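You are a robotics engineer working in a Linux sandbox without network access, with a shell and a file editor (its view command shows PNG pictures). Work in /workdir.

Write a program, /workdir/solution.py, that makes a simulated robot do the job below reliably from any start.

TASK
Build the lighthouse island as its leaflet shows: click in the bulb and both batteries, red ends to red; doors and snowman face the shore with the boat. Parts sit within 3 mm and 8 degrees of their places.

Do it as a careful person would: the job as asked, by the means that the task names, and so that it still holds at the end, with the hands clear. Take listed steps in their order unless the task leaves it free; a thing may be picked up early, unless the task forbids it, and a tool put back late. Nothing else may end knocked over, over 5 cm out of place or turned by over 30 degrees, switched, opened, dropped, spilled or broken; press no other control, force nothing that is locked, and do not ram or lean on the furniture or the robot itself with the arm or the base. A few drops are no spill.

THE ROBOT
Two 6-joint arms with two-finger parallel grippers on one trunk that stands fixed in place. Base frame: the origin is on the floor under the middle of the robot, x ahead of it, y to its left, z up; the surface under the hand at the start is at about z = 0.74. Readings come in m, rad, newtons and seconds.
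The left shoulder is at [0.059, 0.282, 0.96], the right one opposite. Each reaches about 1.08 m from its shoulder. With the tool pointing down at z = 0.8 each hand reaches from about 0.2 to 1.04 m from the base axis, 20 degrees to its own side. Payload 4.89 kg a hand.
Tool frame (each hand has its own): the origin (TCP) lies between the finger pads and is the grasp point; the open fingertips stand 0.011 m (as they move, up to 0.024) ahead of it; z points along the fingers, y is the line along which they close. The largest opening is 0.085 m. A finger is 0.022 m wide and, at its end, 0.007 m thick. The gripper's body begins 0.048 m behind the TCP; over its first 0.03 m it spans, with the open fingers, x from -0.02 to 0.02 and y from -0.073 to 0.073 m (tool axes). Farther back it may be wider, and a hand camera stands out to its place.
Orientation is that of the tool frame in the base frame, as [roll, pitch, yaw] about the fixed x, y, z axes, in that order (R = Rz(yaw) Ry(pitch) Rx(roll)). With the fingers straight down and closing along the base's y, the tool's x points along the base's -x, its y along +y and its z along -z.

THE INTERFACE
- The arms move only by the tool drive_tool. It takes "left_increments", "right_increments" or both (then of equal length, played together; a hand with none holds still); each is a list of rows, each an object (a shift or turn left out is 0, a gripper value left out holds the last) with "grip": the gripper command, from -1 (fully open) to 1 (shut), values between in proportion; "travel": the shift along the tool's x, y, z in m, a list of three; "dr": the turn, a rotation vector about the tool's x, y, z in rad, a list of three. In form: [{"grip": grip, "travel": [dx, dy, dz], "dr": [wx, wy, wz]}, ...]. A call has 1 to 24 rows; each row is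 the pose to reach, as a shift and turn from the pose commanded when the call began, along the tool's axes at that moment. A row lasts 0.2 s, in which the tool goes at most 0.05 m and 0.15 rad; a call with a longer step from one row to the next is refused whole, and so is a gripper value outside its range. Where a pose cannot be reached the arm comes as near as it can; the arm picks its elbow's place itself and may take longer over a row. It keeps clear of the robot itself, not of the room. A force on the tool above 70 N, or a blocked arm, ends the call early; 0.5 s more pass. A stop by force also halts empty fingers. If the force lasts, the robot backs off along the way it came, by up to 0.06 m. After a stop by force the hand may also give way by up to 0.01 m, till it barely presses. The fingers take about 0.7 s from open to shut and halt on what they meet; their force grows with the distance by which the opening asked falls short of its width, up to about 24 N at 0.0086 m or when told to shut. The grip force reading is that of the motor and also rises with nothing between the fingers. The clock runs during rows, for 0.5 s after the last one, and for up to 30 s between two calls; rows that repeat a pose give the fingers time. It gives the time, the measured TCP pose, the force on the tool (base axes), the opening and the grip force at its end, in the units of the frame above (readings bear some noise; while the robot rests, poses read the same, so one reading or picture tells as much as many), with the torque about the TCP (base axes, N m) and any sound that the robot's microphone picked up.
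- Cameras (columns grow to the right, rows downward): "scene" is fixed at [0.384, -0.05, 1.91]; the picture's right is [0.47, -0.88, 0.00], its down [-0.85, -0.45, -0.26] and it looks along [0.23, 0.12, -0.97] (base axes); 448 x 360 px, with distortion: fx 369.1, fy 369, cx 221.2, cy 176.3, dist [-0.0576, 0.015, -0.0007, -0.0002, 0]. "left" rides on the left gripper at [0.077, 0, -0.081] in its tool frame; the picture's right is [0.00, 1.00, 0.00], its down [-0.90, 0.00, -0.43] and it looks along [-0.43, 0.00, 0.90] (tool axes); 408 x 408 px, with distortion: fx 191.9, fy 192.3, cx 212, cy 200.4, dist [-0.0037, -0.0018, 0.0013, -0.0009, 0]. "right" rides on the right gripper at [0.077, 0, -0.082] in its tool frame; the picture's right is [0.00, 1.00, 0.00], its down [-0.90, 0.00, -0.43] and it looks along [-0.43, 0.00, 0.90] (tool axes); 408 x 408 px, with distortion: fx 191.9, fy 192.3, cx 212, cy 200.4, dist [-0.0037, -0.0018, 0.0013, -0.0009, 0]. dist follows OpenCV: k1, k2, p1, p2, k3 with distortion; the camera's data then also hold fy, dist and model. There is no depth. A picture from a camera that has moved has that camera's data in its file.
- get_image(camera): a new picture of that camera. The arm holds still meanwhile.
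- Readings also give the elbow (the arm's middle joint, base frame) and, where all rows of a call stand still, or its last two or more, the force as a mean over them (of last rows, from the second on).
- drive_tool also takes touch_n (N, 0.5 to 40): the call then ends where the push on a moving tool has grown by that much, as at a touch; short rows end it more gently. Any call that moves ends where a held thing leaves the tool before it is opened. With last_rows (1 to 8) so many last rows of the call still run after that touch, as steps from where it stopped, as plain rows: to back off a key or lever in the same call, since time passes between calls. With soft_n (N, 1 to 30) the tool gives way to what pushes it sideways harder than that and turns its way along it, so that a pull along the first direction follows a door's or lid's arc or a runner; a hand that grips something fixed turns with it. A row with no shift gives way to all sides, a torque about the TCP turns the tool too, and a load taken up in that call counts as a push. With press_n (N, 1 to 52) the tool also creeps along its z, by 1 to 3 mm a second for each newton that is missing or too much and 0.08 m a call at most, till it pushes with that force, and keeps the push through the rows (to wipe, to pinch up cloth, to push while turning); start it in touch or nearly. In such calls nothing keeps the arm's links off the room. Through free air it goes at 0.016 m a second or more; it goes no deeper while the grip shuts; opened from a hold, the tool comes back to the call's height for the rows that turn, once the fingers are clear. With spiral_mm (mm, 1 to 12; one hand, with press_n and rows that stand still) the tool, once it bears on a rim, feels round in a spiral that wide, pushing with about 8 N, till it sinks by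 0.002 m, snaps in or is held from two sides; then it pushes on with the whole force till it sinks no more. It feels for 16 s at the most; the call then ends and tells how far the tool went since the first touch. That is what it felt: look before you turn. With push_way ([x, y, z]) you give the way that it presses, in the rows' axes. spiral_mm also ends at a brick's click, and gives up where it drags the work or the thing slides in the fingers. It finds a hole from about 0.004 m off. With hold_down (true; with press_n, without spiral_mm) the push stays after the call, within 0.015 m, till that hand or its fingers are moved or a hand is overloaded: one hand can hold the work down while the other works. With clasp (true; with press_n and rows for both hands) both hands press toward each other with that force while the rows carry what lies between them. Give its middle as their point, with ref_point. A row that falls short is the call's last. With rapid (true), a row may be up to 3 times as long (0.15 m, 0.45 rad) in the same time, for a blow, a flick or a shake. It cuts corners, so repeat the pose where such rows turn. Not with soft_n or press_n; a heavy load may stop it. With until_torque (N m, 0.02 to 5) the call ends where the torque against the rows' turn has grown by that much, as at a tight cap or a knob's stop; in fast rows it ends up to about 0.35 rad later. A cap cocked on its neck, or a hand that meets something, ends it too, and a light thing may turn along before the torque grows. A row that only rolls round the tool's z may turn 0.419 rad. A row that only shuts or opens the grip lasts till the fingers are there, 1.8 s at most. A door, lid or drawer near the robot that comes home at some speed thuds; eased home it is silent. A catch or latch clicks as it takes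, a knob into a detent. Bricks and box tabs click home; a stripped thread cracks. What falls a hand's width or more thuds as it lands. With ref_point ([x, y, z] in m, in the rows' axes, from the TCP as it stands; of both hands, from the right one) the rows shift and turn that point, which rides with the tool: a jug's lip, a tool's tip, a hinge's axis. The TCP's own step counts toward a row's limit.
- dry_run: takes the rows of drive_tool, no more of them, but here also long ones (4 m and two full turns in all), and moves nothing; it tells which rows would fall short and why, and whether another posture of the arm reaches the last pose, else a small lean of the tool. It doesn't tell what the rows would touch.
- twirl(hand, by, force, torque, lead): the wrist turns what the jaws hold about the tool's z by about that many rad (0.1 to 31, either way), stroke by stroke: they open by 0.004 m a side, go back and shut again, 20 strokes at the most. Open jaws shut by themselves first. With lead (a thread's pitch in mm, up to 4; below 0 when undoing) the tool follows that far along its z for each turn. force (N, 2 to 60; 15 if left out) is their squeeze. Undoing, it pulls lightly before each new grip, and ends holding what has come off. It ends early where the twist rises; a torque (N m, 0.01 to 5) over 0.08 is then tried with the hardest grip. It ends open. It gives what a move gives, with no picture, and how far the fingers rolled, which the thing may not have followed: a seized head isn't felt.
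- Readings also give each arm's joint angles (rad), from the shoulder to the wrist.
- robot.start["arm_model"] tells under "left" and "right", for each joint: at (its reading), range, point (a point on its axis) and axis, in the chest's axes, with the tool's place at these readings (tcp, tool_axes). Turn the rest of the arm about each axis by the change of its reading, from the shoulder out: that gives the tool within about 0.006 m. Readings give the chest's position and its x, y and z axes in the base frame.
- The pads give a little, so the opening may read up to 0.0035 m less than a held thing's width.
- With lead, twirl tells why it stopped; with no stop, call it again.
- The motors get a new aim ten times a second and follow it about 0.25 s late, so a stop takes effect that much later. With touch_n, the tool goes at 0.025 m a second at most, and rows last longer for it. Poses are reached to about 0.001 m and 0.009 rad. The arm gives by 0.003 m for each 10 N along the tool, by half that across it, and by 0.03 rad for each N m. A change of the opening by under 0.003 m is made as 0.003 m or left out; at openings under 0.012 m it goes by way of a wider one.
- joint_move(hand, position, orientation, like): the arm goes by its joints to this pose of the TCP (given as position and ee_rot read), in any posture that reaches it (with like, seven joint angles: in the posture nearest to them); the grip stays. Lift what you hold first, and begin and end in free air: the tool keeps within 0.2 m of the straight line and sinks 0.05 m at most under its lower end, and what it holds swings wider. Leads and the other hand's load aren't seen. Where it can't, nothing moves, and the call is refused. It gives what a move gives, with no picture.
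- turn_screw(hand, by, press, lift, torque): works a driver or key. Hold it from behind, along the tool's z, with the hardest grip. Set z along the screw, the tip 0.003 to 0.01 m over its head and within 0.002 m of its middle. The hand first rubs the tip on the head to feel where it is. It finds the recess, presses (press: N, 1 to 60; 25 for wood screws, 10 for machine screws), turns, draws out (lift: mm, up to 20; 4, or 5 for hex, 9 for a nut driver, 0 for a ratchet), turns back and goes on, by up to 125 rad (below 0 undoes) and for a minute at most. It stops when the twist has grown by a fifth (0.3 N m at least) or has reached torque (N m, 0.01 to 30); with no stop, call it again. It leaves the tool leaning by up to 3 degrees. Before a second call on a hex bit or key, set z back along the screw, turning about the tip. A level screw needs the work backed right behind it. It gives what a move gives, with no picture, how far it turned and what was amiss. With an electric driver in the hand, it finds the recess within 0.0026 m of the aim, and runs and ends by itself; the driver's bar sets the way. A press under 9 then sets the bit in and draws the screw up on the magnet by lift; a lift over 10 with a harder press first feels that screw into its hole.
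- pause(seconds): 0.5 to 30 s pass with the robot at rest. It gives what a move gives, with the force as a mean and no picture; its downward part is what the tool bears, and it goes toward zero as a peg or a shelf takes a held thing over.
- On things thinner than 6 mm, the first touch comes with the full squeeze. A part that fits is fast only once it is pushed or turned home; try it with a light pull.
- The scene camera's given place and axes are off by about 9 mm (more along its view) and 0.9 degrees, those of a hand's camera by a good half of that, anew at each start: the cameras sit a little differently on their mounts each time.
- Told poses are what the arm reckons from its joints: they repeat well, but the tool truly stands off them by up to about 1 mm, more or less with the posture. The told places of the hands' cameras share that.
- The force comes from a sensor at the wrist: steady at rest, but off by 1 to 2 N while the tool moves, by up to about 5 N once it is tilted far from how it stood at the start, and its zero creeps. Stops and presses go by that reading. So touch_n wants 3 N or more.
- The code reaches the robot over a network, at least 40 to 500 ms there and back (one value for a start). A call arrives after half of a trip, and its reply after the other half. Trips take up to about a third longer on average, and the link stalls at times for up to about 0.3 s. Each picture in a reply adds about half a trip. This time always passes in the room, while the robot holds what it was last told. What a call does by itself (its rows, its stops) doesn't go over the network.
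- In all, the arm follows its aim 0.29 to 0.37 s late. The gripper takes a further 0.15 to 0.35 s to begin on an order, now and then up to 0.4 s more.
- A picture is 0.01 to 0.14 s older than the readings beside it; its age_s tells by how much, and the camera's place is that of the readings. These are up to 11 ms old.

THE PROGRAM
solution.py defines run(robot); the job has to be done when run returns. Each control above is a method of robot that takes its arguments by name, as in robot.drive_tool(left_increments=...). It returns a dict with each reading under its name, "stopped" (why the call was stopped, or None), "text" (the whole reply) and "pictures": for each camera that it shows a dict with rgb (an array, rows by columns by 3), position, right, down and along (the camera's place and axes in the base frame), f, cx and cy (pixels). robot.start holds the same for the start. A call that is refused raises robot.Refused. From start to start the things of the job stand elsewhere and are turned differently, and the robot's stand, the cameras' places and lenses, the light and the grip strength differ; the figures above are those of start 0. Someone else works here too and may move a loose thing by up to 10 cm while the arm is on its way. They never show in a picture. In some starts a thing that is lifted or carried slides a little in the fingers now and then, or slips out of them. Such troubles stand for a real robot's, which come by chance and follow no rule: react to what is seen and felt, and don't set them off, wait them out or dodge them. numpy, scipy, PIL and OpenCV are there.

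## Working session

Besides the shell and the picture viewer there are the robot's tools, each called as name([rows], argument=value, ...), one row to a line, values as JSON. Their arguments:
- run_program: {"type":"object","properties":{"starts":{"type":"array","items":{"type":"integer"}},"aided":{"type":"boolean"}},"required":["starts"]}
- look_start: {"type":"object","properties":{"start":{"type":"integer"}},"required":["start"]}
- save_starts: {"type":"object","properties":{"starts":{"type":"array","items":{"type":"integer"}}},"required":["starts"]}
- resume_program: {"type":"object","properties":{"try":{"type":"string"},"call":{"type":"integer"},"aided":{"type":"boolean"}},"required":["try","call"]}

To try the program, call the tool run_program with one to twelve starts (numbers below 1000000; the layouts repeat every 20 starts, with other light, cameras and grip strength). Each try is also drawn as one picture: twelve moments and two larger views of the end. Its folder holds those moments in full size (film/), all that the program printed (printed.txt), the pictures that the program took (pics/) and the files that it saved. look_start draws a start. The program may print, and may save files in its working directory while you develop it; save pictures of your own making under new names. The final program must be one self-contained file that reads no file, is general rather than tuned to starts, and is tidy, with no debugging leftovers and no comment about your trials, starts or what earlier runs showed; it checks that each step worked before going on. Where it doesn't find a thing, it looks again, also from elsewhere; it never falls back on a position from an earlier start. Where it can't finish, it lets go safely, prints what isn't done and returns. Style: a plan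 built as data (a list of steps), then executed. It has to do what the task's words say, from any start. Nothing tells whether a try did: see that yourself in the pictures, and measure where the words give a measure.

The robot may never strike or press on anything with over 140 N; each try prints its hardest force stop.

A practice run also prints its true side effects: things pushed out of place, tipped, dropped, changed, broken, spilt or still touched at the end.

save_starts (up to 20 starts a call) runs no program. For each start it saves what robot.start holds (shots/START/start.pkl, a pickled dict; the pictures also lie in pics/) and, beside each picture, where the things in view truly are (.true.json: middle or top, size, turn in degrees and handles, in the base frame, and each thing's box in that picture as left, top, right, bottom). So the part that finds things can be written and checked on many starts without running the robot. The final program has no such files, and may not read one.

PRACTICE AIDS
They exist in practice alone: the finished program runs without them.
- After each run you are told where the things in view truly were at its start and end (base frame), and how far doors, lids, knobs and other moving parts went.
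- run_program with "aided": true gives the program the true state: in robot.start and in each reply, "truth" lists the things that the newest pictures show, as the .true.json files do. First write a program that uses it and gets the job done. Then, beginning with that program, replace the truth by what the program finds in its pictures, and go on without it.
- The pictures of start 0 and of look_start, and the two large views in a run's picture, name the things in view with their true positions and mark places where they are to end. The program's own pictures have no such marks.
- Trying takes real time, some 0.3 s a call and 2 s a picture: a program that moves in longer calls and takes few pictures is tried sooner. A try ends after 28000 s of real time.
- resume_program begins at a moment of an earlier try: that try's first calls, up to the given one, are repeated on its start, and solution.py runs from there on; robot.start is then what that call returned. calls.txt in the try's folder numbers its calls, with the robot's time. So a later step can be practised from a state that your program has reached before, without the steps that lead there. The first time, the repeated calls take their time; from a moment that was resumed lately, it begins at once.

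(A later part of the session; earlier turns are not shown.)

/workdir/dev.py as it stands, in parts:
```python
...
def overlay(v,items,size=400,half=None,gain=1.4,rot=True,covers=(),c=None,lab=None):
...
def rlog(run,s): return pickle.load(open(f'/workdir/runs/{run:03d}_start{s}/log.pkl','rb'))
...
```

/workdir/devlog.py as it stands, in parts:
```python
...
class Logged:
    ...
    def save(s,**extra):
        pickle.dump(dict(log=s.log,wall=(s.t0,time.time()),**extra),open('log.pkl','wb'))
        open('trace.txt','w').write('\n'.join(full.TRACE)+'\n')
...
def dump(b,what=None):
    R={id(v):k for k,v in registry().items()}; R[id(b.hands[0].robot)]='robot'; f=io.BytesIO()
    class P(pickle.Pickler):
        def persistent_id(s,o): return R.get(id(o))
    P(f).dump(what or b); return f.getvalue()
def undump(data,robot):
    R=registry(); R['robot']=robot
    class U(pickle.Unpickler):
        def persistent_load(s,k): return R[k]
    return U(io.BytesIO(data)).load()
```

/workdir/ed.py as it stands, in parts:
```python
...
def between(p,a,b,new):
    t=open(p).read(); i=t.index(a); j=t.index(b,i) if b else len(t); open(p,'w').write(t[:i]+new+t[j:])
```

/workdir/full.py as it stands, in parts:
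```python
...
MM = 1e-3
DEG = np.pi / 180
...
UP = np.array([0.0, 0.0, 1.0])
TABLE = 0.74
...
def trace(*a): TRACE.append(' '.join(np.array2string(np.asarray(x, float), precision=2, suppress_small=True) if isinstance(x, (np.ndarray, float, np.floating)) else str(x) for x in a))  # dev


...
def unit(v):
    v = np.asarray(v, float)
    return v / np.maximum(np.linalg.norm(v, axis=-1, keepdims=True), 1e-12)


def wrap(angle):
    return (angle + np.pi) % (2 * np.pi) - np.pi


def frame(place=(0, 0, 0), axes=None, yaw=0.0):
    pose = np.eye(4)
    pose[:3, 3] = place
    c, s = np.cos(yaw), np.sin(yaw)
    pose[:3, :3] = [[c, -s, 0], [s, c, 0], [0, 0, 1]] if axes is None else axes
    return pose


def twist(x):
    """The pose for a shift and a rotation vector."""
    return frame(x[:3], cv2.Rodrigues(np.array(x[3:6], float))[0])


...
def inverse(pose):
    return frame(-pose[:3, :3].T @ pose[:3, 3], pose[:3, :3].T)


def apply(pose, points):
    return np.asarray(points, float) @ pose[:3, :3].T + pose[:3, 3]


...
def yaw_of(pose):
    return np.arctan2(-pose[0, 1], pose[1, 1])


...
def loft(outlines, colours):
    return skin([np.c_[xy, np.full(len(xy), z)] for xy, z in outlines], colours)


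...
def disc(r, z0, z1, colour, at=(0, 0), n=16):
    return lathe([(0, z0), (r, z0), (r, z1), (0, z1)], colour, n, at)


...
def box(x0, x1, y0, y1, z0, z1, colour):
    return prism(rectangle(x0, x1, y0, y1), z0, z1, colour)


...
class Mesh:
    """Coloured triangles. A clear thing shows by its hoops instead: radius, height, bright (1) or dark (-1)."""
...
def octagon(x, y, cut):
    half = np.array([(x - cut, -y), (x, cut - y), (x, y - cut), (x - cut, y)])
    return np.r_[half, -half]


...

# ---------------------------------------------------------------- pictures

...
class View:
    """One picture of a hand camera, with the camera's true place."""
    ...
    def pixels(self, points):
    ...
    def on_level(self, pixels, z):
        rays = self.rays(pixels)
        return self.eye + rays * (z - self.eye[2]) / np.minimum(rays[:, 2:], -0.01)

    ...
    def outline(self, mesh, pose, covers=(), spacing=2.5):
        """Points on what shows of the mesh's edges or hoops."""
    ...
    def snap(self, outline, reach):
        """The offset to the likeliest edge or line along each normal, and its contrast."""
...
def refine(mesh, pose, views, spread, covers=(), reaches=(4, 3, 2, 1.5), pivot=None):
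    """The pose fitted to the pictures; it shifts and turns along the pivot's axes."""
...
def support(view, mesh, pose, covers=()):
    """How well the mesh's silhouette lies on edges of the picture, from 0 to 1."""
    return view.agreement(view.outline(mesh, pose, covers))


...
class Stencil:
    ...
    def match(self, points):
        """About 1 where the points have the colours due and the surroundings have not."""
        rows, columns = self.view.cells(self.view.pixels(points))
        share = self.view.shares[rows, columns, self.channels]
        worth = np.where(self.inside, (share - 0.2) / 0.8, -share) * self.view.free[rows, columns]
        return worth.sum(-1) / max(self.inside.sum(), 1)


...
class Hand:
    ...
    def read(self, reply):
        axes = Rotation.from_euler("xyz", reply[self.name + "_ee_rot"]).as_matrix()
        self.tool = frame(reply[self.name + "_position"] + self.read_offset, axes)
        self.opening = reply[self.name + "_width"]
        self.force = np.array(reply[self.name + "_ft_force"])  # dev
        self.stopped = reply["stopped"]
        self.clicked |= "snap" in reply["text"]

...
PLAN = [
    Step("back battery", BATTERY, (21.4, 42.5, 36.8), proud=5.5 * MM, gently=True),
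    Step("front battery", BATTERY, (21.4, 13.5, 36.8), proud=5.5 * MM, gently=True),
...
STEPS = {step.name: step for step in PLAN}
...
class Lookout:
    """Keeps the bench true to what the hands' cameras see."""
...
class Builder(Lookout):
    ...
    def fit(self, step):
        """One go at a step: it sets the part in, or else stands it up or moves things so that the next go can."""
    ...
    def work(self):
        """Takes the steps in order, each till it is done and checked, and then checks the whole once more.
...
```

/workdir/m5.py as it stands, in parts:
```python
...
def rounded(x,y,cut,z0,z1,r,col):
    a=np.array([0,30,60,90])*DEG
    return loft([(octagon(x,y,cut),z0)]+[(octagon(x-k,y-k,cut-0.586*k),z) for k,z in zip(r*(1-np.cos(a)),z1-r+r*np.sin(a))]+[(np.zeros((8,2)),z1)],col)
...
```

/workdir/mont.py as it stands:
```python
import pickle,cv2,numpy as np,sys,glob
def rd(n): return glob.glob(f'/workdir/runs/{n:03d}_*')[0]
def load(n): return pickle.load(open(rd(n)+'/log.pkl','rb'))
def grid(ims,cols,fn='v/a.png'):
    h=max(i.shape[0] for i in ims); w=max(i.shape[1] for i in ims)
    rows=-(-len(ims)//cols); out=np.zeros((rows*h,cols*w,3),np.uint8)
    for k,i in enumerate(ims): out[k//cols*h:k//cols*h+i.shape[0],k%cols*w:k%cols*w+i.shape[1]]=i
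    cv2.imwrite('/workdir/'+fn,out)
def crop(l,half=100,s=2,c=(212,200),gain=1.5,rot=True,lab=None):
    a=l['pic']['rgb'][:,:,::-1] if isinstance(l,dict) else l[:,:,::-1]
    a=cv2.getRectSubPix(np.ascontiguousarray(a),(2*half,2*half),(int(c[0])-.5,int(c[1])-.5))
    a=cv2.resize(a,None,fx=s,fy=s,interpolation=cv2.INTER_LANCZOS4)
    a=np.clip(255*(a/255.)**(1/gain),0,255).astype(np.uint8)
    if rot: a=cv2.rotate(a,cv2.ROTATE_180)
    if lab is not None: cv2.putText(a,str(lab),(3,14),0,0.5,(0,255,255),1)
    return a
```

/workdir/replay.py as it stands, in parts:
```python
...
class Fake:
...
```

View /workdir/v/a.png

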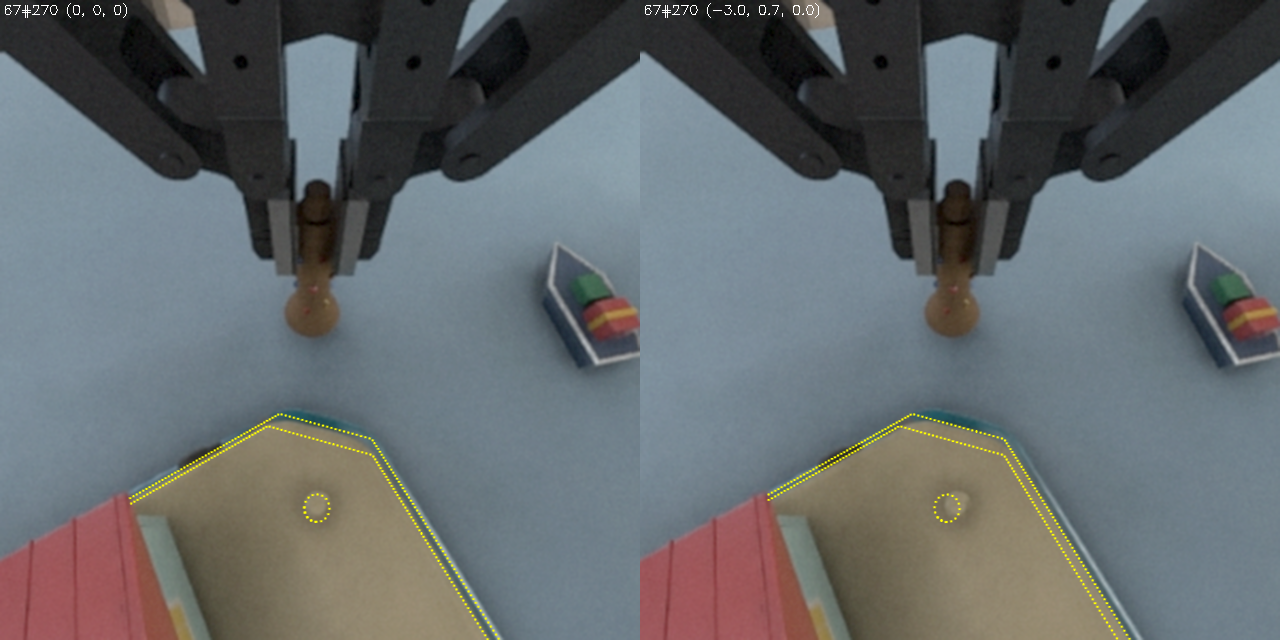

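```bash
cd /workdir && ls start0 start0/pics shots | head -50 | tr '\n' ' '; python - <<'E'
import json,glob
f=sorted(glob.glob('/workdir/shots/0/**/*.true.json',recursive=True)); print(f)
d=json.load(open(f[0])); print(json.dumps(d)[:900])
E
```

```text
shots: 0 1 10 11 12 13 14 15 16 17 18 19 2 3 4 5 6 7 8 9  start0: pics  start0/pics: 000_left.json 000_left.png 000_right.json 000_right.png 000_scene.json 000_scene.png ['/workdir/shots/0/pics/000_left.true.json', '/workdir/shots/0/pics/000_right.true.json', '/workdir/shots/0/pics/000_scene.true.json']
{"time_s": 0.0, "things": [{"name": "island base", "centre": [0.647, 0.071, 0.761], "size": [0.28, 0.15, 0.042], "yaw": 45.0, "tilt": 0, "foot_top_z": [0.74, 0.782], "box": [8, 88, 175, 233]}, {"name": "widest tower ring", "centre": [0.582, 0.404, 0.756], "size": [0.058, 0.057, 0.033], "yaw": 0.0, "tilt": 0, "foot_top_z": [0.74, 0.773], "box": [268, 112, 307, 150]}, {"name": "wide tower ring", "centre": [0.955, 0.421, 0.756], "size": [0.054, 0.052, 0.033], "yaw": -16.0, "tilt": 0, "foot_top_z": [0.74, 0.773], "box": [259, 279, 282, 303]}, {"name": "medium tower ring", "centre": [0.667, 0.463, 0.756], "size": [0.049, 0.048, 0.033], "yaw": -157.0, "tilt": 0, "foot_top_z": [0.74, 0.773], "box": [296, 166, 328, 195]}, {"name": "narrow tower ring", "centre": [0.507, 0.321, 0.756], "size": [0.045, 0.043, 0.033], "yaw": -52.0, "tilt": 0, "foot_top_z": [0.74, 0.773], "box": [225, 62, 255, 97]}, 
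```

View /workdir/start0/pics/000_scene.png

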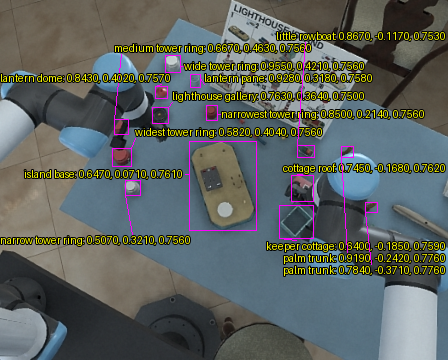

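```bash
cd /workdir && cat > t61.py <<'E'
import glob,re,sys,collections,numpy as np
acc=collections.defaultdict(list); rej=collections.defaultdict(list); nud=collections.defaultdict(list)
for r in sys.argv[1:]:
  for d in sorted(glob.glob(f'runs/{int(r):03d}_start*')):
    try: L=open(d+'/trace.txt').read().split('\n')
    except: continue
    S=[(k,re.match(r'set (.*?) (\d+) (\S+) \[(.*?)\] \[(.*?)\] (\w+) (\w+) (\S+)(?: \[(.*?)\])?',l)) for k,l in enumerate(L) if l.startswith('set ')]
    for j,(k,m) in enumerate(S):
        name=m[1]; h=float(m[3]); last=j+1==len(S) or S[j+1][1][1]!=name
        key=name.replace('back ','').replace('front ','')
        tag=d[5:].replace('_start','.')
        if last and h<4.5:
            acc[key].append((h,tag)); n=[round(float(x),1) for x in (m[9] or '0 0').split()]
            if any(n): nud[key].append((tag,n))
        else: rej[key].append(h)
for k in acc:
    h=np.array([a[0] for a in acc[k]]); print(k,len(h),'med %.1f'%np.median(h),'high',[(round(a,1),t) for a,t in acc[k] if a>1.3][:8]); print('    rej',np.percentile(rej[k],[0,25,50,75,100]).round(1) if rej[k] else '',len(rej[k]),'nudged',len(nud[k]),[n for t,n in nud[k]])
E
python t61.py 18 21 22 26 27 28 | cut -c1-330
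```

```text
battery 82 med 0.6 high [(1.9, '018.20'), (1.7, '018.24'), (2.0, '018.26'), (1.8, '018.31'), (2.4, '021.24'), (1.4, '022.0'), (2.0, '022.2'), (2.1, '022.7')]
    rej [ 3.7  4.4  5.8  6.4 12.1] 13 nudged 5 [[-1.3, 0.0], [-1.3, 0.0], [-1.3, 0.0], [-1.3, 0.0], [-1.3, 0.0]]
cottage 38 med 0.1 high []
    rej [5.2 5.2 5.2 5.2 5.2] 1 nudged 1 [[-1.3, 0.0]]
roof 36 med -0.1 high []
    rej [5.2 5.7 5.9 6.2 6.2] 13 nudged 0 []
widest ring 36 med 0.1 high []
    rej  0 nudged 0 []
wide ring 35 med 0.1 high []
    rej  0 nudged 0 []
medium ring 32 med 0.1 high []
    rej [6.6 7.  7.1 7.2 8.1] 143 nudged 0 []
narrow ring 31 med -0.0 high []
    rej  0 nudged 0 []
narrowest ring 31 med -0.0 high []
    rej  0 nudged 0 []
gallery 31 med -0.0 high []
    rej  0 nudged 0 []
bulb 30 med -0.8 high [(2.6, '018.24')]
    rej [4.7 5.1 5.3 5.4 5.6] 10 nudged 2 [[-2.6, 0.0], [-2.6, 0.0]]
pane 28 med -0.1 high []
    rej [ 5.   5.5  6.1 15.4 16. ] 27 nudged 0 []
dome 28 med -0.2 high []
    rej  0 nudged 0 []
palm trunk 56 med -0.0 high []
    rej [6.6 8.6 8.8 8.8 9.1] 15 nudged 5 [[1.3, 0.0], [-1.3, 0.0], [1.3, 0.0], [-1.3, 0.0], [1.5, -1.6]]
palm crown 56 med -0.0 high []
    rej  0 nudged 0 []
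snowman 28 med 0.1 high []
    rej [0.2 6.9 8.6 8.8 9.3] 25 nudged 2 [[2.6, 0.0], [-1.3, 0.0]]
boat 24 med 0.0 high [(3.9, '028.72')]
    rej [ 5.2  5.7  9.7  9.8 14.5] 18 nudged 3 [[0.0, 1.2], [1.3, 0.0], [1.3, 0.0]]
```

```bash
cd /workdir && cat replay.py devlog.py; nproc
```

```text
# feeds a logged run's replies to the current code (only valid while the calls stay the same)
from dev import *
import full,sys
class Fake:
    class Refused(Exception): pass
    def __init__(s,D,i): s.L=D['log']; s.i=i; s.start=s.L[0][2]
    def nxt(s,name):
        s.i+=1
        while s.L[s.i][0]!=name: s.i+=1
        return s.L[s.i][2]
    def drive_tool(s,**k):
        if s.L[s.i+1][0]!='drive_tool':
            return [r for n,k,r in s.L[:s.i+1] if n=='drive_tool'][-1]
        return s.nxt('drive_tool')
    def get_image(s,**k): r=s.nxt('get_image'); full.TRACE.append('#%d'%s.i); return r
def replay(run,s,name,f):
    D=rlog(run,s); i,data=D['states'][name]; b=undump(data,Fake(D,i)); full.TRACE.clear()
    try: f(b,STEPS[name])
    except Trouble as e: full.TRACE.append('TROUBLE %s'%e)
    print('\n'.join(full.TRACE)); return b
if __name__=='__main__':
    replay(int(sys.argv[1]),int(sys.argv[2]),sys.argv[3],lambda b,st:(b.fit(st),b.check(st)))
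# development only: records every reply of the robot, and the builder's state at each step
import pickle,time,io,traceback,sys
import full
class Logged:
    def __init__(s,robot):
        s.r=robot; s.start=robot.start; s.Refused=robot.Refused; s.log=[('start',{},robot.start)]; s.t0=time.time()
    def __getattr__(s,name):
        f=getattr(s.r,name)
        def call(**kw):
            try: r=f(**kw)
            except s.Refused as e: s.log.append((name,kw,{'refused':str(e)})); raise
            s.log.append((name,kw,r))
            if name=='get_image': full.TRACE.append('    [pic %d %s]'%(len(s.log)-1,kw['camera']))
            return r
        return call
    def save(s,**extra):
        pickle.dump(dict(log=s.log,wall=(s.t0,time.time()),**extra),open('log.pkl','wb'))
        open('trace.txt','w').write('\n'.join(full.TRACE)+'\n')
def registry():
    R={}
    for n,k in vars(full).items():
        if isinstance(k,full.Kind):
            R["K"+n]=k; R["M"+n]=k.mesh
            for i,r in enumerate(k.rests): R['R%s%d'%(n,i)]=r
    for s in full.PLAN: R['S'+s.name]=s
    return R
def dump(b,what=None):
    R={id(v):k for k,v in registry().items()}; R[id(b.hands[0].robot)]='robot'; f=io.BytesIO()
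    class P(pickle.Pickler):
        def persistent_id(s,o): return R.get(id(o))
    P(f).dump(what or b); return f.getvalue()
def undump(data,robot):
    R=registry(); R['robot']=robot
    class U(pickle.Unpickler):
        def persistent_load(s,k): return R[k]
    return U(io.BytesIO(data)).load()
2
```

```bash
cd /workdir && cat > t62.py <<'E'
# replays whole tries and records what follow_island and find_built were given
import sys,time
from replay import *
from devlog import dump
run=int(sys.argv[1])
for s in map(int,sys.argv[2:]):
    t=time.time(); D=rlog(run,s); i,data=D['states']['back battery']; b=undump(data,Fake(D,i)); rec=[]; cur=[None]
    FI,FB=full.Lookout.follow_island,full.Lookout.find_built
    def fi(self,views,covers=()):
        e=dict(what='island',step=cur[0].name,i=self.hands[0].robot.i,n=len(views),hand=self.active.name,mount=self.active.mount,tint=self.active.tint,opening=views[0].opening,covers=[(cur[0].name,p) for m,p in covers],before=self.bench.island,built={k.name:v for k,v in self.bench.built.items()},pic=D['log'][self.hands[0].robot.i][2]['pictures'][self.active.name])
        r=FI(self,views,covers); e['after']=self.bench.island; rec.append(e); return r
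    full.Lookout.follow_island=fi
    full.Builder.mark=lambda self,step: cur.__setitem__(0,step)
    try: b.work()
    except Exception as e: print(s,repr(e))
    full.Lookout.follow_island=FI
    pickle.dump(rec,open(f'/workdir/isl_{run}_{s}.pkl','wb')); print(s,len(rec),b.hands[0].robot.i,len(D['log']),round(time.time()-t))
E
(OMP_NUM_THREADS=1 python t62.py 28 62 63 65 67 > c1.log 2>&1 &  OMP_NUM_THREADS=1 python t62.py 28 69 70 72 73 > c2.log 2>&1; wait); cat c1.log c2.log
```

```text
62 19 375 377 69
narrow ring: the narrow ring slipped out of the fingers
back palm crown: the back palm crown has turned in the fingers
63 18 400 402 54
65 18 367 369 45
67 19 394 396 49
69 18 361 363 51
front battery: the battery is not as it was seen
70 18 383 385 52
dome: the dome slipped out of the fingers
72 19 381 383 49
back battery: the back battery has turned in the fingers
medium ring: the medium ring slipped out of the fingers
73 21 450 452 68
```

```bash
cd /workdir && cat > t63.py <<'E'
from dev import *
import sys
def records(run=28,starts=(62,63,65,67,69,70,72,73)):
    for s in starts:
        R=pickle.load(open(f'/workdir/isl_{run}_{s}.pkl','rb'))
        for e in R:
            e['s']=s; e['view']=View(e['pic'],e['mount'],e['opening'],e['tint'])
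            e['cov']=[(STEPS[n].kind.mesh,p) for n,p in e['covers']]+[(STEPS[n].kind.mesh,e['before']@p) for n,p in e['built'].items()]
        yield s,R
def spot(e,I): return apply(I,np.array(STEPS[e['step']].at)*MM)
def report(fit,verbose=False):
    all=[]
    for s,R in records():
        for e in R: e['new']=fit(e)
        ref=frame(np.median([e['after'][:3,3] for e in R],0),yaw=yaw_of(R[0]['before'])+np.median([wrap(yaw_of(e['after'])-yaw_of(R[0]['before'])) for e in R]))
        E=[(ref[:2,:2].T@(spot(e,e['new'])-spot(e,ref))[:2])/MM for e in R]; all+=E
        if verbose: print(s,' '.join(f"{e['step'].split()[-1][:3]}{'A' if e['covers'] else 'c'}{e['hand'][0]}({d[0]:.1f},{d[1]:.1f})" for e,d in zip(R,E)))
    n=np.linalg.norm(all,axis=1); print('rms %.2f  p90 %.2f max %.2f  >1.5: %d'%(np.sqrt((n**2).mean()),np.percentile(n,90),n.max(),(n>1.5).sum()))
if __name__=='__main__': report(lambda e:e['after'],True)
E
python t63.py
```

```text
62 batAr(0.0,-0.3) batcr(-0.0,-0.1) batcr(0.3,0.1) batAr(0.1,-0.0) batcr(-0.1,-0.2) cotAr(0.3,-0.5) cotcr(0.2,-0.1) rinAr(-0.3,1.4) rincr(0.2,1.2) truAr(0.8,-0.4) trucr(0.5,-0.8) truAr(-0.5,0.0) trucr(-0.1,-0.1) snoAr(-0.3,1.3) snocr(-0.4,1.2) boaAl(0.1,0.7) boacl(0.3,1.4) snocr(-0.4,1.3) boacr(-0.5,0.7)
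63 batAr(0.3,-0.1) batcr(0.3,-0.0) batAr(-0.1,0.1) batcr(0.0,-0.0) cotAr(0.4,-0.4) cotcr(0.1,-0.2) rinAl(0.4,-0.3) rincl(0.8,-0.1) truAl(0.1,-1.8) trucr(0.1,-0.5) truAr(-0.0,1.5) trucr(-0.4,0.5) snoAr(-0.7,0.7) snocl(0.2,0.2) boaAr(-0.2,-0.1) boacr(-1.6,-0.2) snocl(-0.1,0.2) boacl(0.2,-0.1)
65 batAr(0.1,-0.3) batcr(-0.2,-0.2) batAr(0.0,-0.3) batcr(-0.4,-0.3) cotAr(0.0,0.1) cotcr(0.4,0.1) rinAl(-1.0,0.2) rincr(0.2,0.2) truAr(-0.0,-0.5) trucr(-0.0,-0.7) truAr(-0.3,1.6) trucr(-0.3,0.1) snoAr(0.2,0.1) snocr(0.3,0.1) boaAr(-0.1,0.4) boacr(0.5,0.4) snocr(-0.1,0.2) boacr(0.4,0.2)
67 batAr(-0.0,-0.2) batcr(0.2,-0.0) batAr(0.2,-0.0) batcr(0.4,0.1) cotAr(-0.8,-0.3) cotcr(-0.7,-0.3) rinAl(-0.9,-1.7) rincl(-1.1,-1.8) truAr(-3.8,1.1) truAr(-3.3,1.4) trucr(-0.3,0.6) truAr(0.6,0.8) trucr(-0.3,0.9) snoAr(0.8,-1.5) snocr(0.2,-0.4) boaAr(0.6,-0.6) boacr(0.8,0.1) snocr(0.4,-0.1) boacr(-0.0,0.4)
69 batAr(0.8,0.4) batcr(0.6,0.7) batAl(-0.0,-0.9) batcl(0.4,-1.1) cotAr(0.2,0.6) cotcr(-0.1,0.4) rinAl(-0.0,-0.3) rincl(-0.1,-0.0) truAl(0.1,-0.8) trucr(0.6,0.4) truAr(-0.1,0.3) trucr(0.0,0.5) snoAr(-0.4,1.0) snocl(-0.1,-0.1) boaAr(-0.1,0.6) boacr(-1.8,0.5) snocl(-0.1,-0.1) boacl(-0.1,-0.3)
70 batAr(0.2,-0.1) batcr(0.4,-0.1) batAl(-0.1,-0.5) batcl(-0.6,-0.5) cotAr(0.2,-0.0) cotcr(-0.1,-0.4) rinAr(-0.1,0.3) rincl(0.1,-0.1) truAr(0.2,-0.0) trucr(0.4,0.0) truAr(0.0,0.3) trucr(0.2,0.3) snoAr(0.0,0.1) snocl(-0.2,0.2) boaAl(-0.5,-0.4) boacl(-0.1,-0.4) snocl(-0.1,0.3) boacl(-0.2,0.2)
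72 batAr(0.4,-0.1) batcr(0.1,-0.3) batcr(0.3,-0.0) batAl(-0.1,-0.4) batcl(0.0,-0.2) cotAr(0.0,-0.2) cotcr(0.1,-0.1) rinAl(-0.8,0.6) rincl(-0.1,0.8) truAl(0.2,-0.1) trucr(0.2,-0.1) truAr(-0.3,-0.2) trucr(-0.1,-0.4) snoAr(-0.2,0.3) snocl(-0.0,0.8) boaAr(-0.1,0.1) boacr(-0.2,0.2) snocl(1.5,1.0) boacl(-0.5,0.9)
73 batAr(-0.1,0.2) batAr(0.1,0.4) batAr(0.1,0.4) batAr(-0.3,0.1) batcr(-0.4,0.3) batAl(0.0,-0.2) batcl(0.4,-0.1) cotAl(0.0,-0.3) cotcl(0.2,-0.2) rinAl(0.1,-0.6) rincl(0.0,-0.3) truAl(-0.3,-0.5) trucr(-1.5,0.3) truAr(-0.1,-0.2) trucr(0.1,0.3) snoAr(0.6,0.4) snocl(0.2,0.4) boaAl(-0.0,-0.1) boacl(0.1,0.0) snocl(0.1,0.2) boacl(-0.2,-0.2)
rms 0.84  p90 1.36 max 3.98  >1.5: 12
```

```bash
cd /workdir && cat > t64.py <<'E'
from t63 import *
out=[]
for s,R in records(starts=(63,65,67)):
    ref=frame(np.median([e['after'][:3,3] for e in R],0),yaw=np.median([yaw_of(e['after']) for e in R]))
    for e in R:
        if e['covers'] and (s,e['step']) in [(63,'front palm trunk'),(65,'front palm trunk'),(63,'back palm trunk'),(67,'widest ring'),(67,'snowman'),(65,'boat')]:
            v=e['view']; c=np.round(v.pixels(spot(e,ref))).astype(int)
            out.append(overlay(v,[(ISLAND.mesh,e['after'])],440,half=90,c=c,covers=e['cov'],lab=f"{s} {e['step']}"))
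grid(out,3)
E
python t64.py
```

```text
(no output)
```

View /workdir/v/a.png

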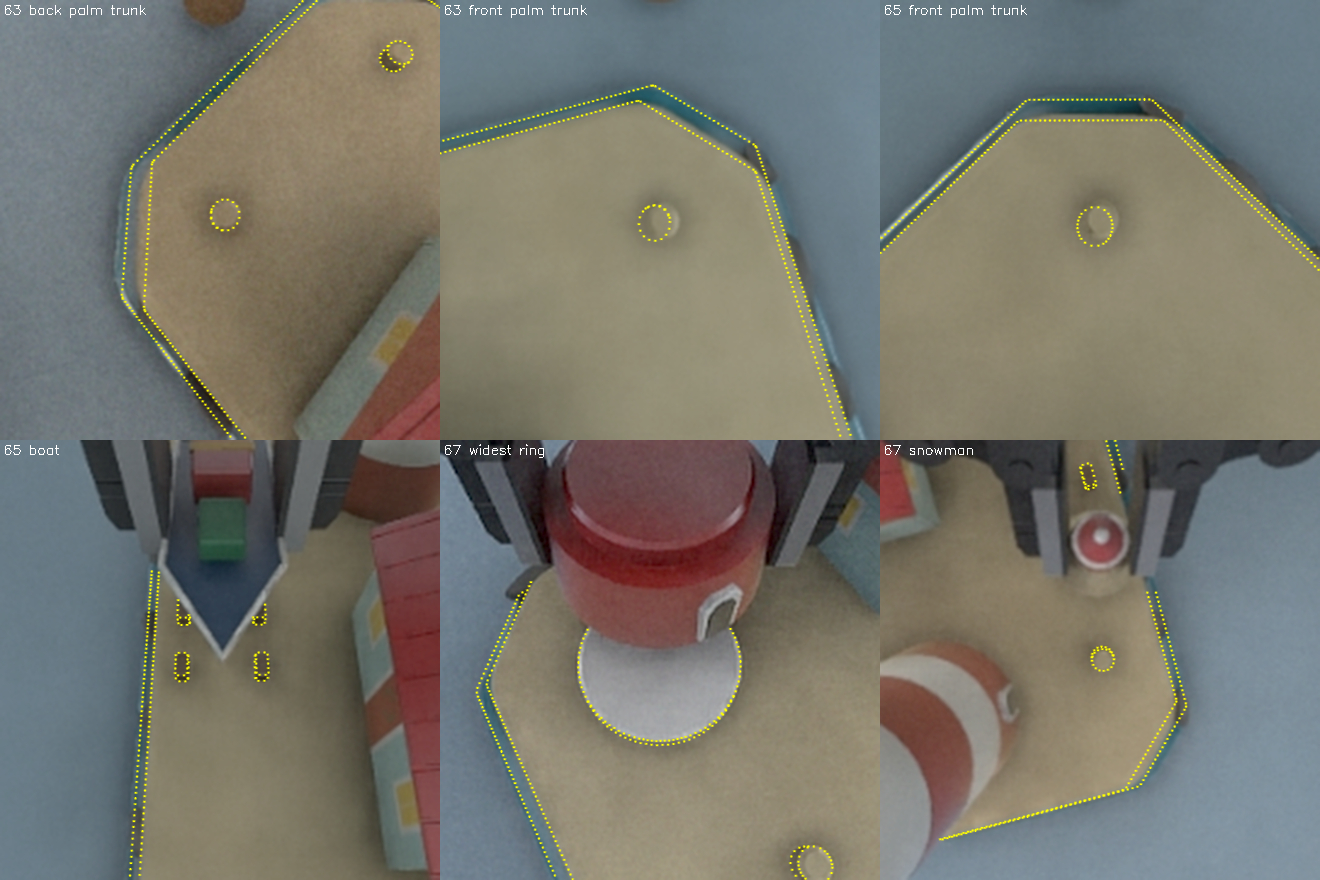

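```bash
cd /workdir && cat > t65.py <<'E'
from t63 import *
import full
def outl(x,y,cut,b):
    o=octagon(x,y,cut); n=np.roll(o,-1,0); mid=(o+n)/2; out=[]
    for k in range(8):
        out.append(o[k])
        if k%2==0: out.append(mid[k]+b*unit(np.sign(mid[k])))
    return np.array(out)
def sand(x=132.9,y=69,cut=28,b=0.0,z0=12.5,z1=23.6,r=5.2):
    bends=[(r-r*np.cos(a),z1-r+r*np.sin(a)) for a in np.arange(4)*30*DEG]
    O=[(outl(x-k,y-k,cut-0.586*k,b),z) for k,z in [(0,z0),*bends]]
    return loft(O+[(np.zeros((12,2)),z1)],'sand')
def mesh(*a):
    pieces=[sand(*a),disc(23.35, 24, 29.3, "white", (-85, 18), 32), box(-13.3, 57.3, 1.75, 54.25, 24, 29.9, "dark")]
    for y in (13.5, 42.5):
        pieces += [box(48.2, 51.1, y - 4.7, y + 4.7, 30, 40.9, "red"),box(-7, -4.2, y - 4.7, y + 4.7, 30, 40.9, "white")]
        pieces += [box(13.2, 30.8, y + s * 7.5, y + s * 10.4, 30, 37.1, "dark") for s in (1, -1)]
    pieces += [disc(3.95, 24, 31.4, "sand", at) for at in ((106, 36), (100, -38), (-80, -46))]
    pieces += [box(x - 3.75, x + 3.75, -46 + s * 10.65, -46 + s * 14.35, 24, 29.2, "brown") for x in (4, -16) for s in (1, -1)]
    return Mesh(pieces + [box(-32.9, -29.1, -50.75, -41.25, 24, 29.2, "brown")])
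def fitter(M):
    def fit(e):
        starts=[e['before']@frame(2.5*MM*way) for way in (0*UP,*np.eye(3)[:2],*-np.eye(3)[:2])]
        return max((refine(M,st,[e['view']],(0.003,0.003,0,0,0,0.02),e['cov']) for st in starts),key=lambda p:support(e['view'],M,p,e['cov']))
    return fit
if __name__=='__main__':
    report(fitter(mesh()))
    # residuals along the sand outline
    M=mesh(); P=[]
    for s,R in records():
        ref=frame(np.median([e['after'][:3,3] for e in R],0),yaw=np.median([yaw_of(e['after']) for e in R]))
        for e in R:
            v=e['view']; I=refine(M,ref,[v],(0.0005,0.0005,0,0,0,0.003),e['cov']); o=v.outline(M,I,e['cov']); off,c=v.snap(o,4)
            rim=(o.points[:,2]<0.0237)&(c>8)
            q=np.array([apply(inverse(I),v.on_level([p],TABLE+z))[0] for p,z in zip((o.pixels+off[:,None]*o.normals)[rim],o.points[rim,2])]).reshape(-1,3)
            P.append(np.c_[q/MM,o.points[rim]/MM])
    P=np.concatenate(P); np.save('rim.npy',P)
    img=np.full((760,1400,3),255,np.uint8)
    for x,y,z,a,b,c in P: cv2.circle(img,(int(700+5*x),int(380-5*y)),0,(0,0,255) if z<14 else (0,150,0) if z<20 else (255,0,0),-1)
    cv2.polylines(img,[np.round(octagon(132.9,69,28)*(5,-5)+(700,380)).astype(np.int32)],True,(0,0,0),1)
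    cv2.imwrite('v/a.png',img)
E
python t65.py
```

```text
rms 0.66  p90 1.06 max 2.04  >1.5: 5
```

View /workdir/v/a.png

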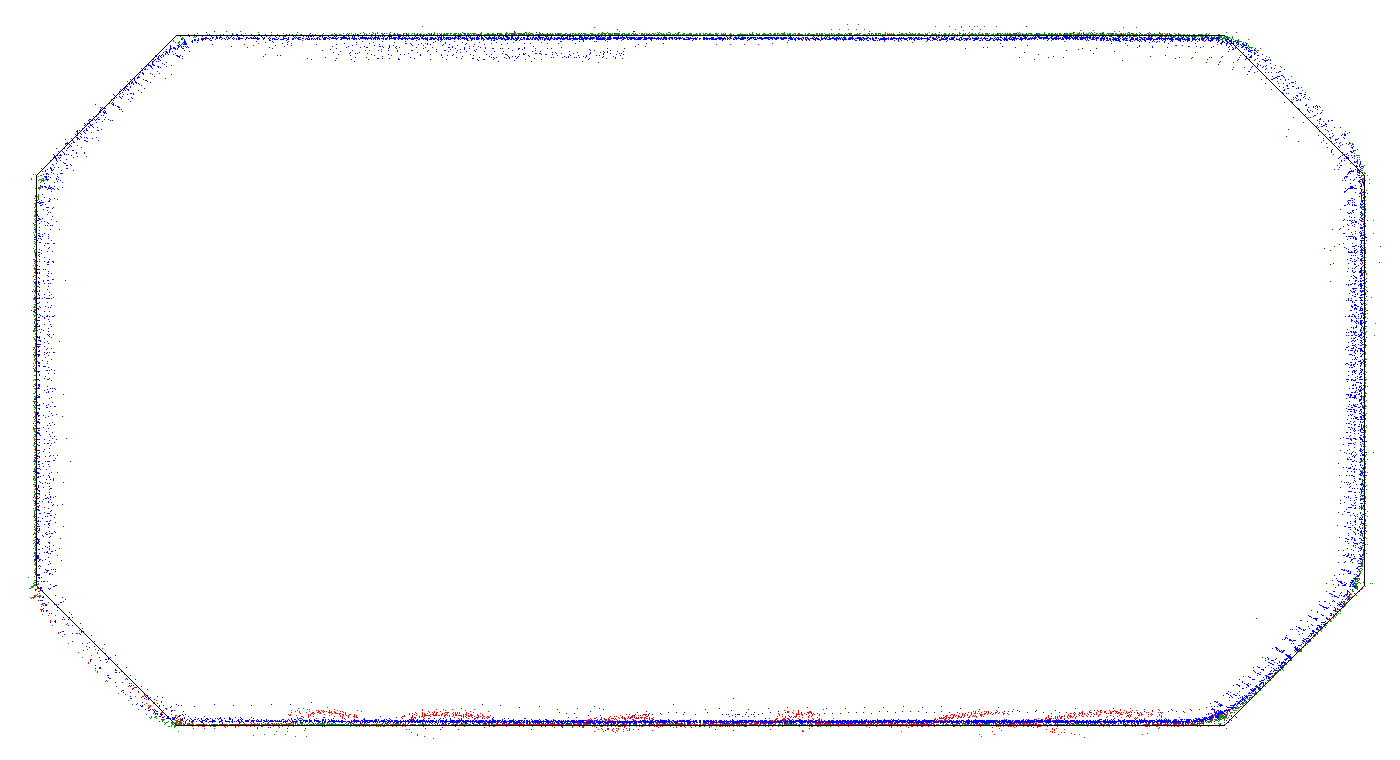

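```bash
cd /workdir && cat > t66.py <<'E'
from t63 import *
import t65
def slab2(half,z0,z1,r,colour):
    rim=np.r_[half,-np.array(half)]
    ways=unit(np.roll(rim,-1,0)-rim); n=ways[:,::-1]*(-1,1); m=n+np.roll(n,1,0); inward=m/(m*n).sum(1,keepdims=True)
    bends=[(r-r*np.cos(a),z1-r+r*np.sin(a)) for a in np.arange(4)*30*DEG]
    return loft([(rim+k*inward,z) for k,z in [(0,z0),*bends]]+[(0*rim,z1)],colour)
def make(p):
    x,y,a1,a2,a3,a4,b1,b2,b3,b4,z0,z1,r=p
    half=np.array([(x-a1,-y),(x-a2,a3-y),(x-a3,a2-y),(x,a1-y),(x,y-b1),(x-b3,y-b2),(x-b2,y-b3),(x-b1,y)])
    half[2]+=(a4,-a4); half[5]+=(b4,b4)
    t65.sand=lambda *a: slab2(half,z0,z1,r,'sand'); return t65.mesh()
p0=np.array([132.9,69,33,26.9,1.7,0,28,22.5,2.6,0,12.5,23.6,5.2])
if __name__=='__main__':
    E=[]
    for s,R in records():
        ref=frame(np.median([e['after'][:3,3] for e in R],0),yaw=np.median([yaw_of(e['after']) for e in R]))
        for e in R[::1]: e['I']=ref; E.append(e)
    p=p0.copy(); sp=np.array([1,1,3,2,1,.01,3,2,1,.01,1,1,1.])
    for it in range(4):
        M=make(p); dM=[make(p+0.05*np.eye(13)[k]*sp[k]) for k in range(13)]; H=np.eye(13); g=-(p-p0)/sp; rs=[]
        for e in E:
            v=e['view']; e['I']=I=refine(M,e['I'],[v],(0.001,0.001,0,0,0,0.005),e['cov'],(3,2,1.5)); o=v.outline(M,I,e['cov']); off,c=v.snap(o,2.5)
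            # move each outline point with its nearest edge of the mesh
            a,b=M.points[M.edges.T]; t=np.clip(((o.points[:,None]-a)*(b-a)).sum(2)/((b-a)**2).sum(1),0,1); d=np.linalg.norm(a+t[...,None]*(b-a)-o.points[:,None],axis=2); k=d.argmin(1); t=t[np.arange(len(k)),k][:,None]
            J=np.array([((v.pixels(apply(I,(1-t)*m.points[M.edges[k,0]]+t*m.points[M.edges[k,1]]))-o.pixels)*o.normals).sum(1)/0.05 for m in dM]).T
            Jp=np.array([((v.pixels(apply(I@twist(x*0.01),o.points))-o.pixels)*o.normals).sum(1)/0.01 for x in np.diag([.001,.001,0,0,0,.005])[[0,1,5]]]).T
            w=o.weight*np.clip((c-2.5)/8,0,1)/(1+(off/0.6)**2)**2; rs.append(np.sqrt(np.average(np.minimum(off**2,1),weights=np.clip((c-2.5)/8,0,1)+1e-9)))
            A=np.linalg.inv(Jp.T@(Jp*w[:,None])+np.eye(3)); B=J.T@(Jp*w[:,None])
            H+=J.T@(J*w[:,None])-B@A@B.T; g+=J.T@(w*off)-B@A@(Jp.T@(w*off))
        p=p+1.5*np.linalg.solve(H,g)*sp; print(np.mean(rs).round(3),p.round(1))
    np.save('p66.npy',p); report(t65.fitter(make(p)),True)
E
python t66.py
```

```text
0.442 [133.   69.   33.5  25.9   2.4   0.   28.3  22.2   2.4   0.   13.1  23.7   5.3]
0.422 [133.   69.   33.6  25.5   2.8   0.   28.4  21.4   2.7   0.   13.2  23.8   5.5]
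0.407 [133.   69.   33.6  25.2   2.9   0.   28.4  20.7   3.    0.   13.3  23.9   5.5]
0.4 [133.   69.   33.5  25.1   3.    0.   28.4  20.3   3.2   0.   13.3  23.9   5.6]
62 batAr(0.1,-0.3) batcr(0.2,-0.0) batcr(0.3,0.0) batAr(0.1,0.0) batcr(-0.1,-0.1) cotAr(0.2,-0.5) cotcr(0.2,-0.1) rinAr(-0.2,1.4) rincr(0.2,1.3) truAr(0.6,-0.4) trucr(0.3,-0.8) truAr(-0.7,-0.9) trucr(-0.3,-0.3) snoAr(-0.3,1.0) snocr(-0.4,1.2) boaAl(0.2,0.7) boacl(-1.1,0.6) snocr(-0.6,1.2) boacr(-0.3,0.5)
63 batAr(0.3,-0.1) batcr(0.3,-0.0) batAr(-0.1,0.0) batcr(0.1,0.0) cotAr(0.4,-0.4) cotcr(0.1,-0.2) rinAl(0.5,-0.3) rincl(0.9,0.0) truAl(-0.1,-1.9) trucr(-0.1,-0.4) truAr(-0.2,-0.8) trucr(-0.8,-0.3) snoAr(-0.6,0.4) snocl(0.2,0.1) boaAr(-0.2,0.0) boacr(-0.1,0.2) snocl(0.0,0.2) boacl(0.5,-0.3)
65 batAr(0.2,-0.3) batcr(-0.2,-0.2) batAr(0.1,-0.3) batcr(-0.4,-0.3) cotAr(0.0,0.1) cotcr(0.3,0.1) rinAl(-0.9,0.2) rincr(0.2,0.2) truAr(-0.2,-0.4) trucr(-0.3,-0.3) truAr(-0.3,-0.4) trucr(-0.3,0.1) snoAr(-0.3,-0.1) snocr(0.3,-0.0) boaAr(-0.1,0.4) boacr(0.9,0.4) snocr(0.2,0.2) boacr(0.4,0.2)
67 batAr(-0.0,-0.2) batcr(0.2,-0.0) batAr(0.2,-0.0) batcr(0.4,0.2) cotAr(-0.8,-0.2) cotcr(-0.7,-0.2) rinAl(-1.0,-1.7) rincl(-0.9,-1.6) truAr(-0.6,1.0) truAr(-0.4,1.3) trucr(-0.3,0.6) truAr(0.6,0.8) trucr(-0.2,0.7) snoAr(0.7,-1.4) snocr(0.3,-0.6) boaAr(0.7,-0.5) boacr(0.8,0.1) snocr(0.5,-0.3) boacr(0.2,0.1)
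69 batAr(0.8,0.4) batcr(0.6,0.7) batAl(-0.0,-0.8) batcl(0.4,-1.1) cotAr(0.2,0.6) cotcr(-0.1,0.5) rinAl(0.0,-0.2) rincl(-0.1,-0.1) truAl(0.1,-0.9) trucr(0.5,0.3) truAr(-0.1,0.3) trucr(0.1,0.4) snoAr(-0.4,0.8) snocl(-0.0,-0.1) boaAr(-0.1,0.6) boacr(-0.2,0.5) snocl(-0.0,-0.1) boacl(-0.3,-0.4)
70 batAr(0.2,-0.1) batcr(0.4,-0.1) batAl(-0.1,-0.5) batcl(-0.6,-0.4) cotAr(0.2,-0.0) cotcr(-0.2,-0.4) rinAr(0.1,0.2) rincl(0.2,-0.0) truAr(0.2,-0.1) trucr(0.3,-0.0) truAr(0.1,0.3) trucr(0.2,0.3) snoAr(-0.0,-0.3) snocl(-0.2,-0.0) boaAl(-0.4,-0.4) boacl(-0.3,-0.4) snocl(0.1,0.1) boacl(-0.1,0.0)
72 batAr(0.4,-0.1) batcr(0.2,-0.3) batcr(0.3,-0.0) batAl(-0.1,-0.4) batcl(-0.0,-0.1) cotAr(0.1,-0.1) cotcr(-0.0,-0.1) rinAl(-0.8,0.6) rincl(-0.1,0.8) truAl(0.0,-0.1) trucr(0.1,-0.3) truAr(-0.2,-0.1) trucr(-0.1,-0.5) snoAr(-0.2,-0.1) snocl(0.0,0.8) boaAr(-0.1,0.1) boacr(-0.3,0.1) snocl(-0.5,0.7) boacl(-0.3,0.6)
73 batAr(-0.0,0.2) batAr(0.2,0.4) batAr(0.1,0.4) batAr(-0.3,0.2) batcr(-0.3,0.3) batAl(0.0,-0.2) batcl(0.4,-0.1) cotAl(-0.0,-0.2) cotcl(0.2,-0.2) rinAl(0.1,-0.6) rincl(0.1,-0.2) truAl(-0.2,-0.7) trucr(-0.6,0.3) truAr(-0.0,-0.2) trucr(-0.0,0.1) snoAr(0.4,0.5) snocl(0.1,0.2) boaAl(-0.0,-0.1) boacl(-0.0,0.0) snocl(0.1,0.1) boacl(-0.0,-0.5)
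rms 0.64  p90 0.97 max 2.00  >1.5: 4
```

```bash
cd /workdir && cat ed.py && python - <<'E'
from ed import *
between('src/b_parts.py','def octagon(','    for y in (13.5, 42.5):','''def octagon(x, y, cut):
    half = np.array([(x - cut, -y), (x, cut - y), (x, y - cut), (x - cut, y)])
    return np.r_[half, -half]


def slab(rim, z0, z1, r, colour):
    """A slab whose top edge is rounded."""
    normals = unit(np.roll(rim, -1, 0) - rim)[:, ::-1] * (-1, 1)
    inward = normals + np.roll(normals, 1, 0)
    inward /= (inward * normals).sum(1, keepdims=True)
    bends = [(rim + inward * (r - r * np.cos(a)), z1 - r + r * np.sin(a)) for a in np.arange(4) * 30 * DEG]
    return loft([(rim, z0), *bends, (0 * rim, z1)], colour)


def island_mesh():
    shore = np.array([(99.5, -69), (107.9, -66), (130, -43.9), (133, -35.5),
                      (133, 40.6), (129.8, 48.7), (112.7, 65.8), (104.6, 69)])
    pieces = [slab(np.r_[shore, -shore], 13.3, 23.9, 5.6, "sand"),
              disc(23.35, 24, 29.3, "white", (-85, 18), 32), box(-13.3, 57.3, 1.75, 54.25, 24, 29.9, "dark")]
''')
E
sed -n 1,40p src/b_parts.py; grep -n "ISLAND" src/*.py | cut -c1-150
```

```text
def sub(p,*pairs):
    t=open(p).read()
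    for a,b in pairs:
        assert t.count(a)==1,(p,a,t.count(a)); t=t.replace(a,b)
    open(p,'w').write(t)
def between(p,a,b,new):
    t=open(p).read(); i=t.index(a); j=t.index(b,i) if b else len(t); open(p,'w').write(t[:i]+new+t[j:])
# ---------------------------------------------------------------- the kit

def octagon(x, y, cut):
    half = np.array([(x - cut, -y), (x, cut - y), (x, y - cut), (x - cut, y)])
    return np.r_[half, -half]


def slab(rim, z0, z1, r, colour):
    """A slab whose top edge is rounded."""
    normals = unit(np.roll(rim, -1, 0) - rim)[:, ::-1] * (-1, 1)
    inward = normals + np.roll(normals, 1, 0)
    inward /= (inward * normals).sum(1, keepdims=True)
    bends = [(rim + inward * (r - r * np.cos(a)), z1 - r + r * np.sin(a)) for a in np.arange(4) * 30 * DEG]
    return loft([(rim, z0), *bends, (0 * rim, z1)], colour)


def island_mesh():
    shore = np.array([(99.5, -69), (107.9, -66), (130, -43.9), (133, -35.5),
                      (133, 40.6), (129.8, 48.7), (112.7, 65.8), (104.6, 69)])
    pieces = [slab(np.r_[shore, -shore], 13.3, 23.9, 5.6, "sand"),
              disc(23.35, 24, 29.3, "white", (-85, 18), 32), box(-13.3, 57.3, 1.75, 54.25, 24, 29.9, "dark")]
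    for y in (13.5, 42.5):
        pieces += [box(48.2, 51.1, y - 4.7, y + 4.7, 30, 40.9, "red"),
                   box(-7, -4.2, y - 4.7, y + 4.7, 30, 40.9, "white")]
        pieces += [box(13.2, 30.8, y + s * 7.5, y + s * 10.4, 30, 37.1, "dark") for s in (1, -1)]
    pieces += [disc(3.95, 24, 31.4, "sand", at) for at in ((106, 36), (100, -38), (-80, -46))]
    pieces += [box(x - 3.75, x + 3.75, -46 + s * 10.65, -46 + s * 14.35, 24, 29.2, "brown")
               for x in (4, -16) for s in (1, -1)]
    return Mesh(pieces + [box(-32.9, -29.1, -50.75, -41.25, 24, 29.2, "brown")])


def ring_mesh(r, colour):
    return Mesh([lathe([(0, 7.5), (r - 5, 7.5), (r - 5, 0), (r, 0), (r - 2.3, 26), (r - 7.7, 26), (r - 7.7, 31.8),
                        (r - 8.9, 33), (0, 33)], colour)])


def battery_mesh():
    body = lathe([(0, -24.7), (6.8, -24.7), (6.8, 10.9), (6.8, 24.5), (0, 24.5)], ["blue", "blue", "red", "red"], 20)
    return Mesh([moved(body, Z_TO_X)])

src/b_parts.py:209:ISLAND = standing("island", island_mesh(), "sand", 1)
src/d_find.py:106:    elif kind.colour == ISLAND.colour and apply(pose, kind.mesh.points)[:, 2].min() > SAND - 3 * MM:
src/d_find.py:191:        view.ignore(mesh, pose, [] if mesh is ISLAND.mesh else kind.mesh.colours)
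src/d_find.py:261:    rest = ISLAND.rests[0]
src/d_find.py:262:    _, spot = max((search(views, ISLAND, rest, place, 0.14, yaws) for place in places), key=lambda m: m[0])
src/d_find.py:263:    return settle(views, ISLAND, rest, spot, 0.02, 6 * DEG)[1]
src/d_find.py:280:        pose = settle([view], ISLAND, ISLAND.rests[0], island, 0.02, 5 * DEG)[1]
src/d_find.py:281:        pose = refine(ISLAND.mesh, pose, [view], (0.01, 0.01, 0.01, 0.02, 0.02, 0.05), reaches=(7, 5, 4, 3, 2))
src/d_find.py:288:        x = fit_edges([(view, ISLAND.mesh, (), placer(view)) for view in views], spread, reaches)
src/f_bench.py:41:            bodies += [(ISLAND.mesh, self.island), *self.buildings()]
src/g_job.py:146:                scores = [firm_support(view, ISLAND.mesh, island) for view in views]
src/g_job.py:159:        island = max((refine(ISLAND.mesh, start, views, (0.003, 0.003, 0, 0, 0, 0.02), covers) for start in starts),
src/g_job.py:160:                     key=lambda pose: support(views[0], ISLAND.mesh, pose, covers))
src/g_job.py:161:        score = firm_support(views[0], ISLAND.mesh, island, covers)
src/g_job.py:176:            island = refine(ISLAND.mesh, island, views, (0.01, 0.01, 0, 0, 0, 0.05), covers, (7, 5, 4, 3, 2, 1.5))
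src/g_job.py:177:            found.append((np.mean([firm_support(view, ISLAND.mesh, island, covers) for view in views]), island))
```

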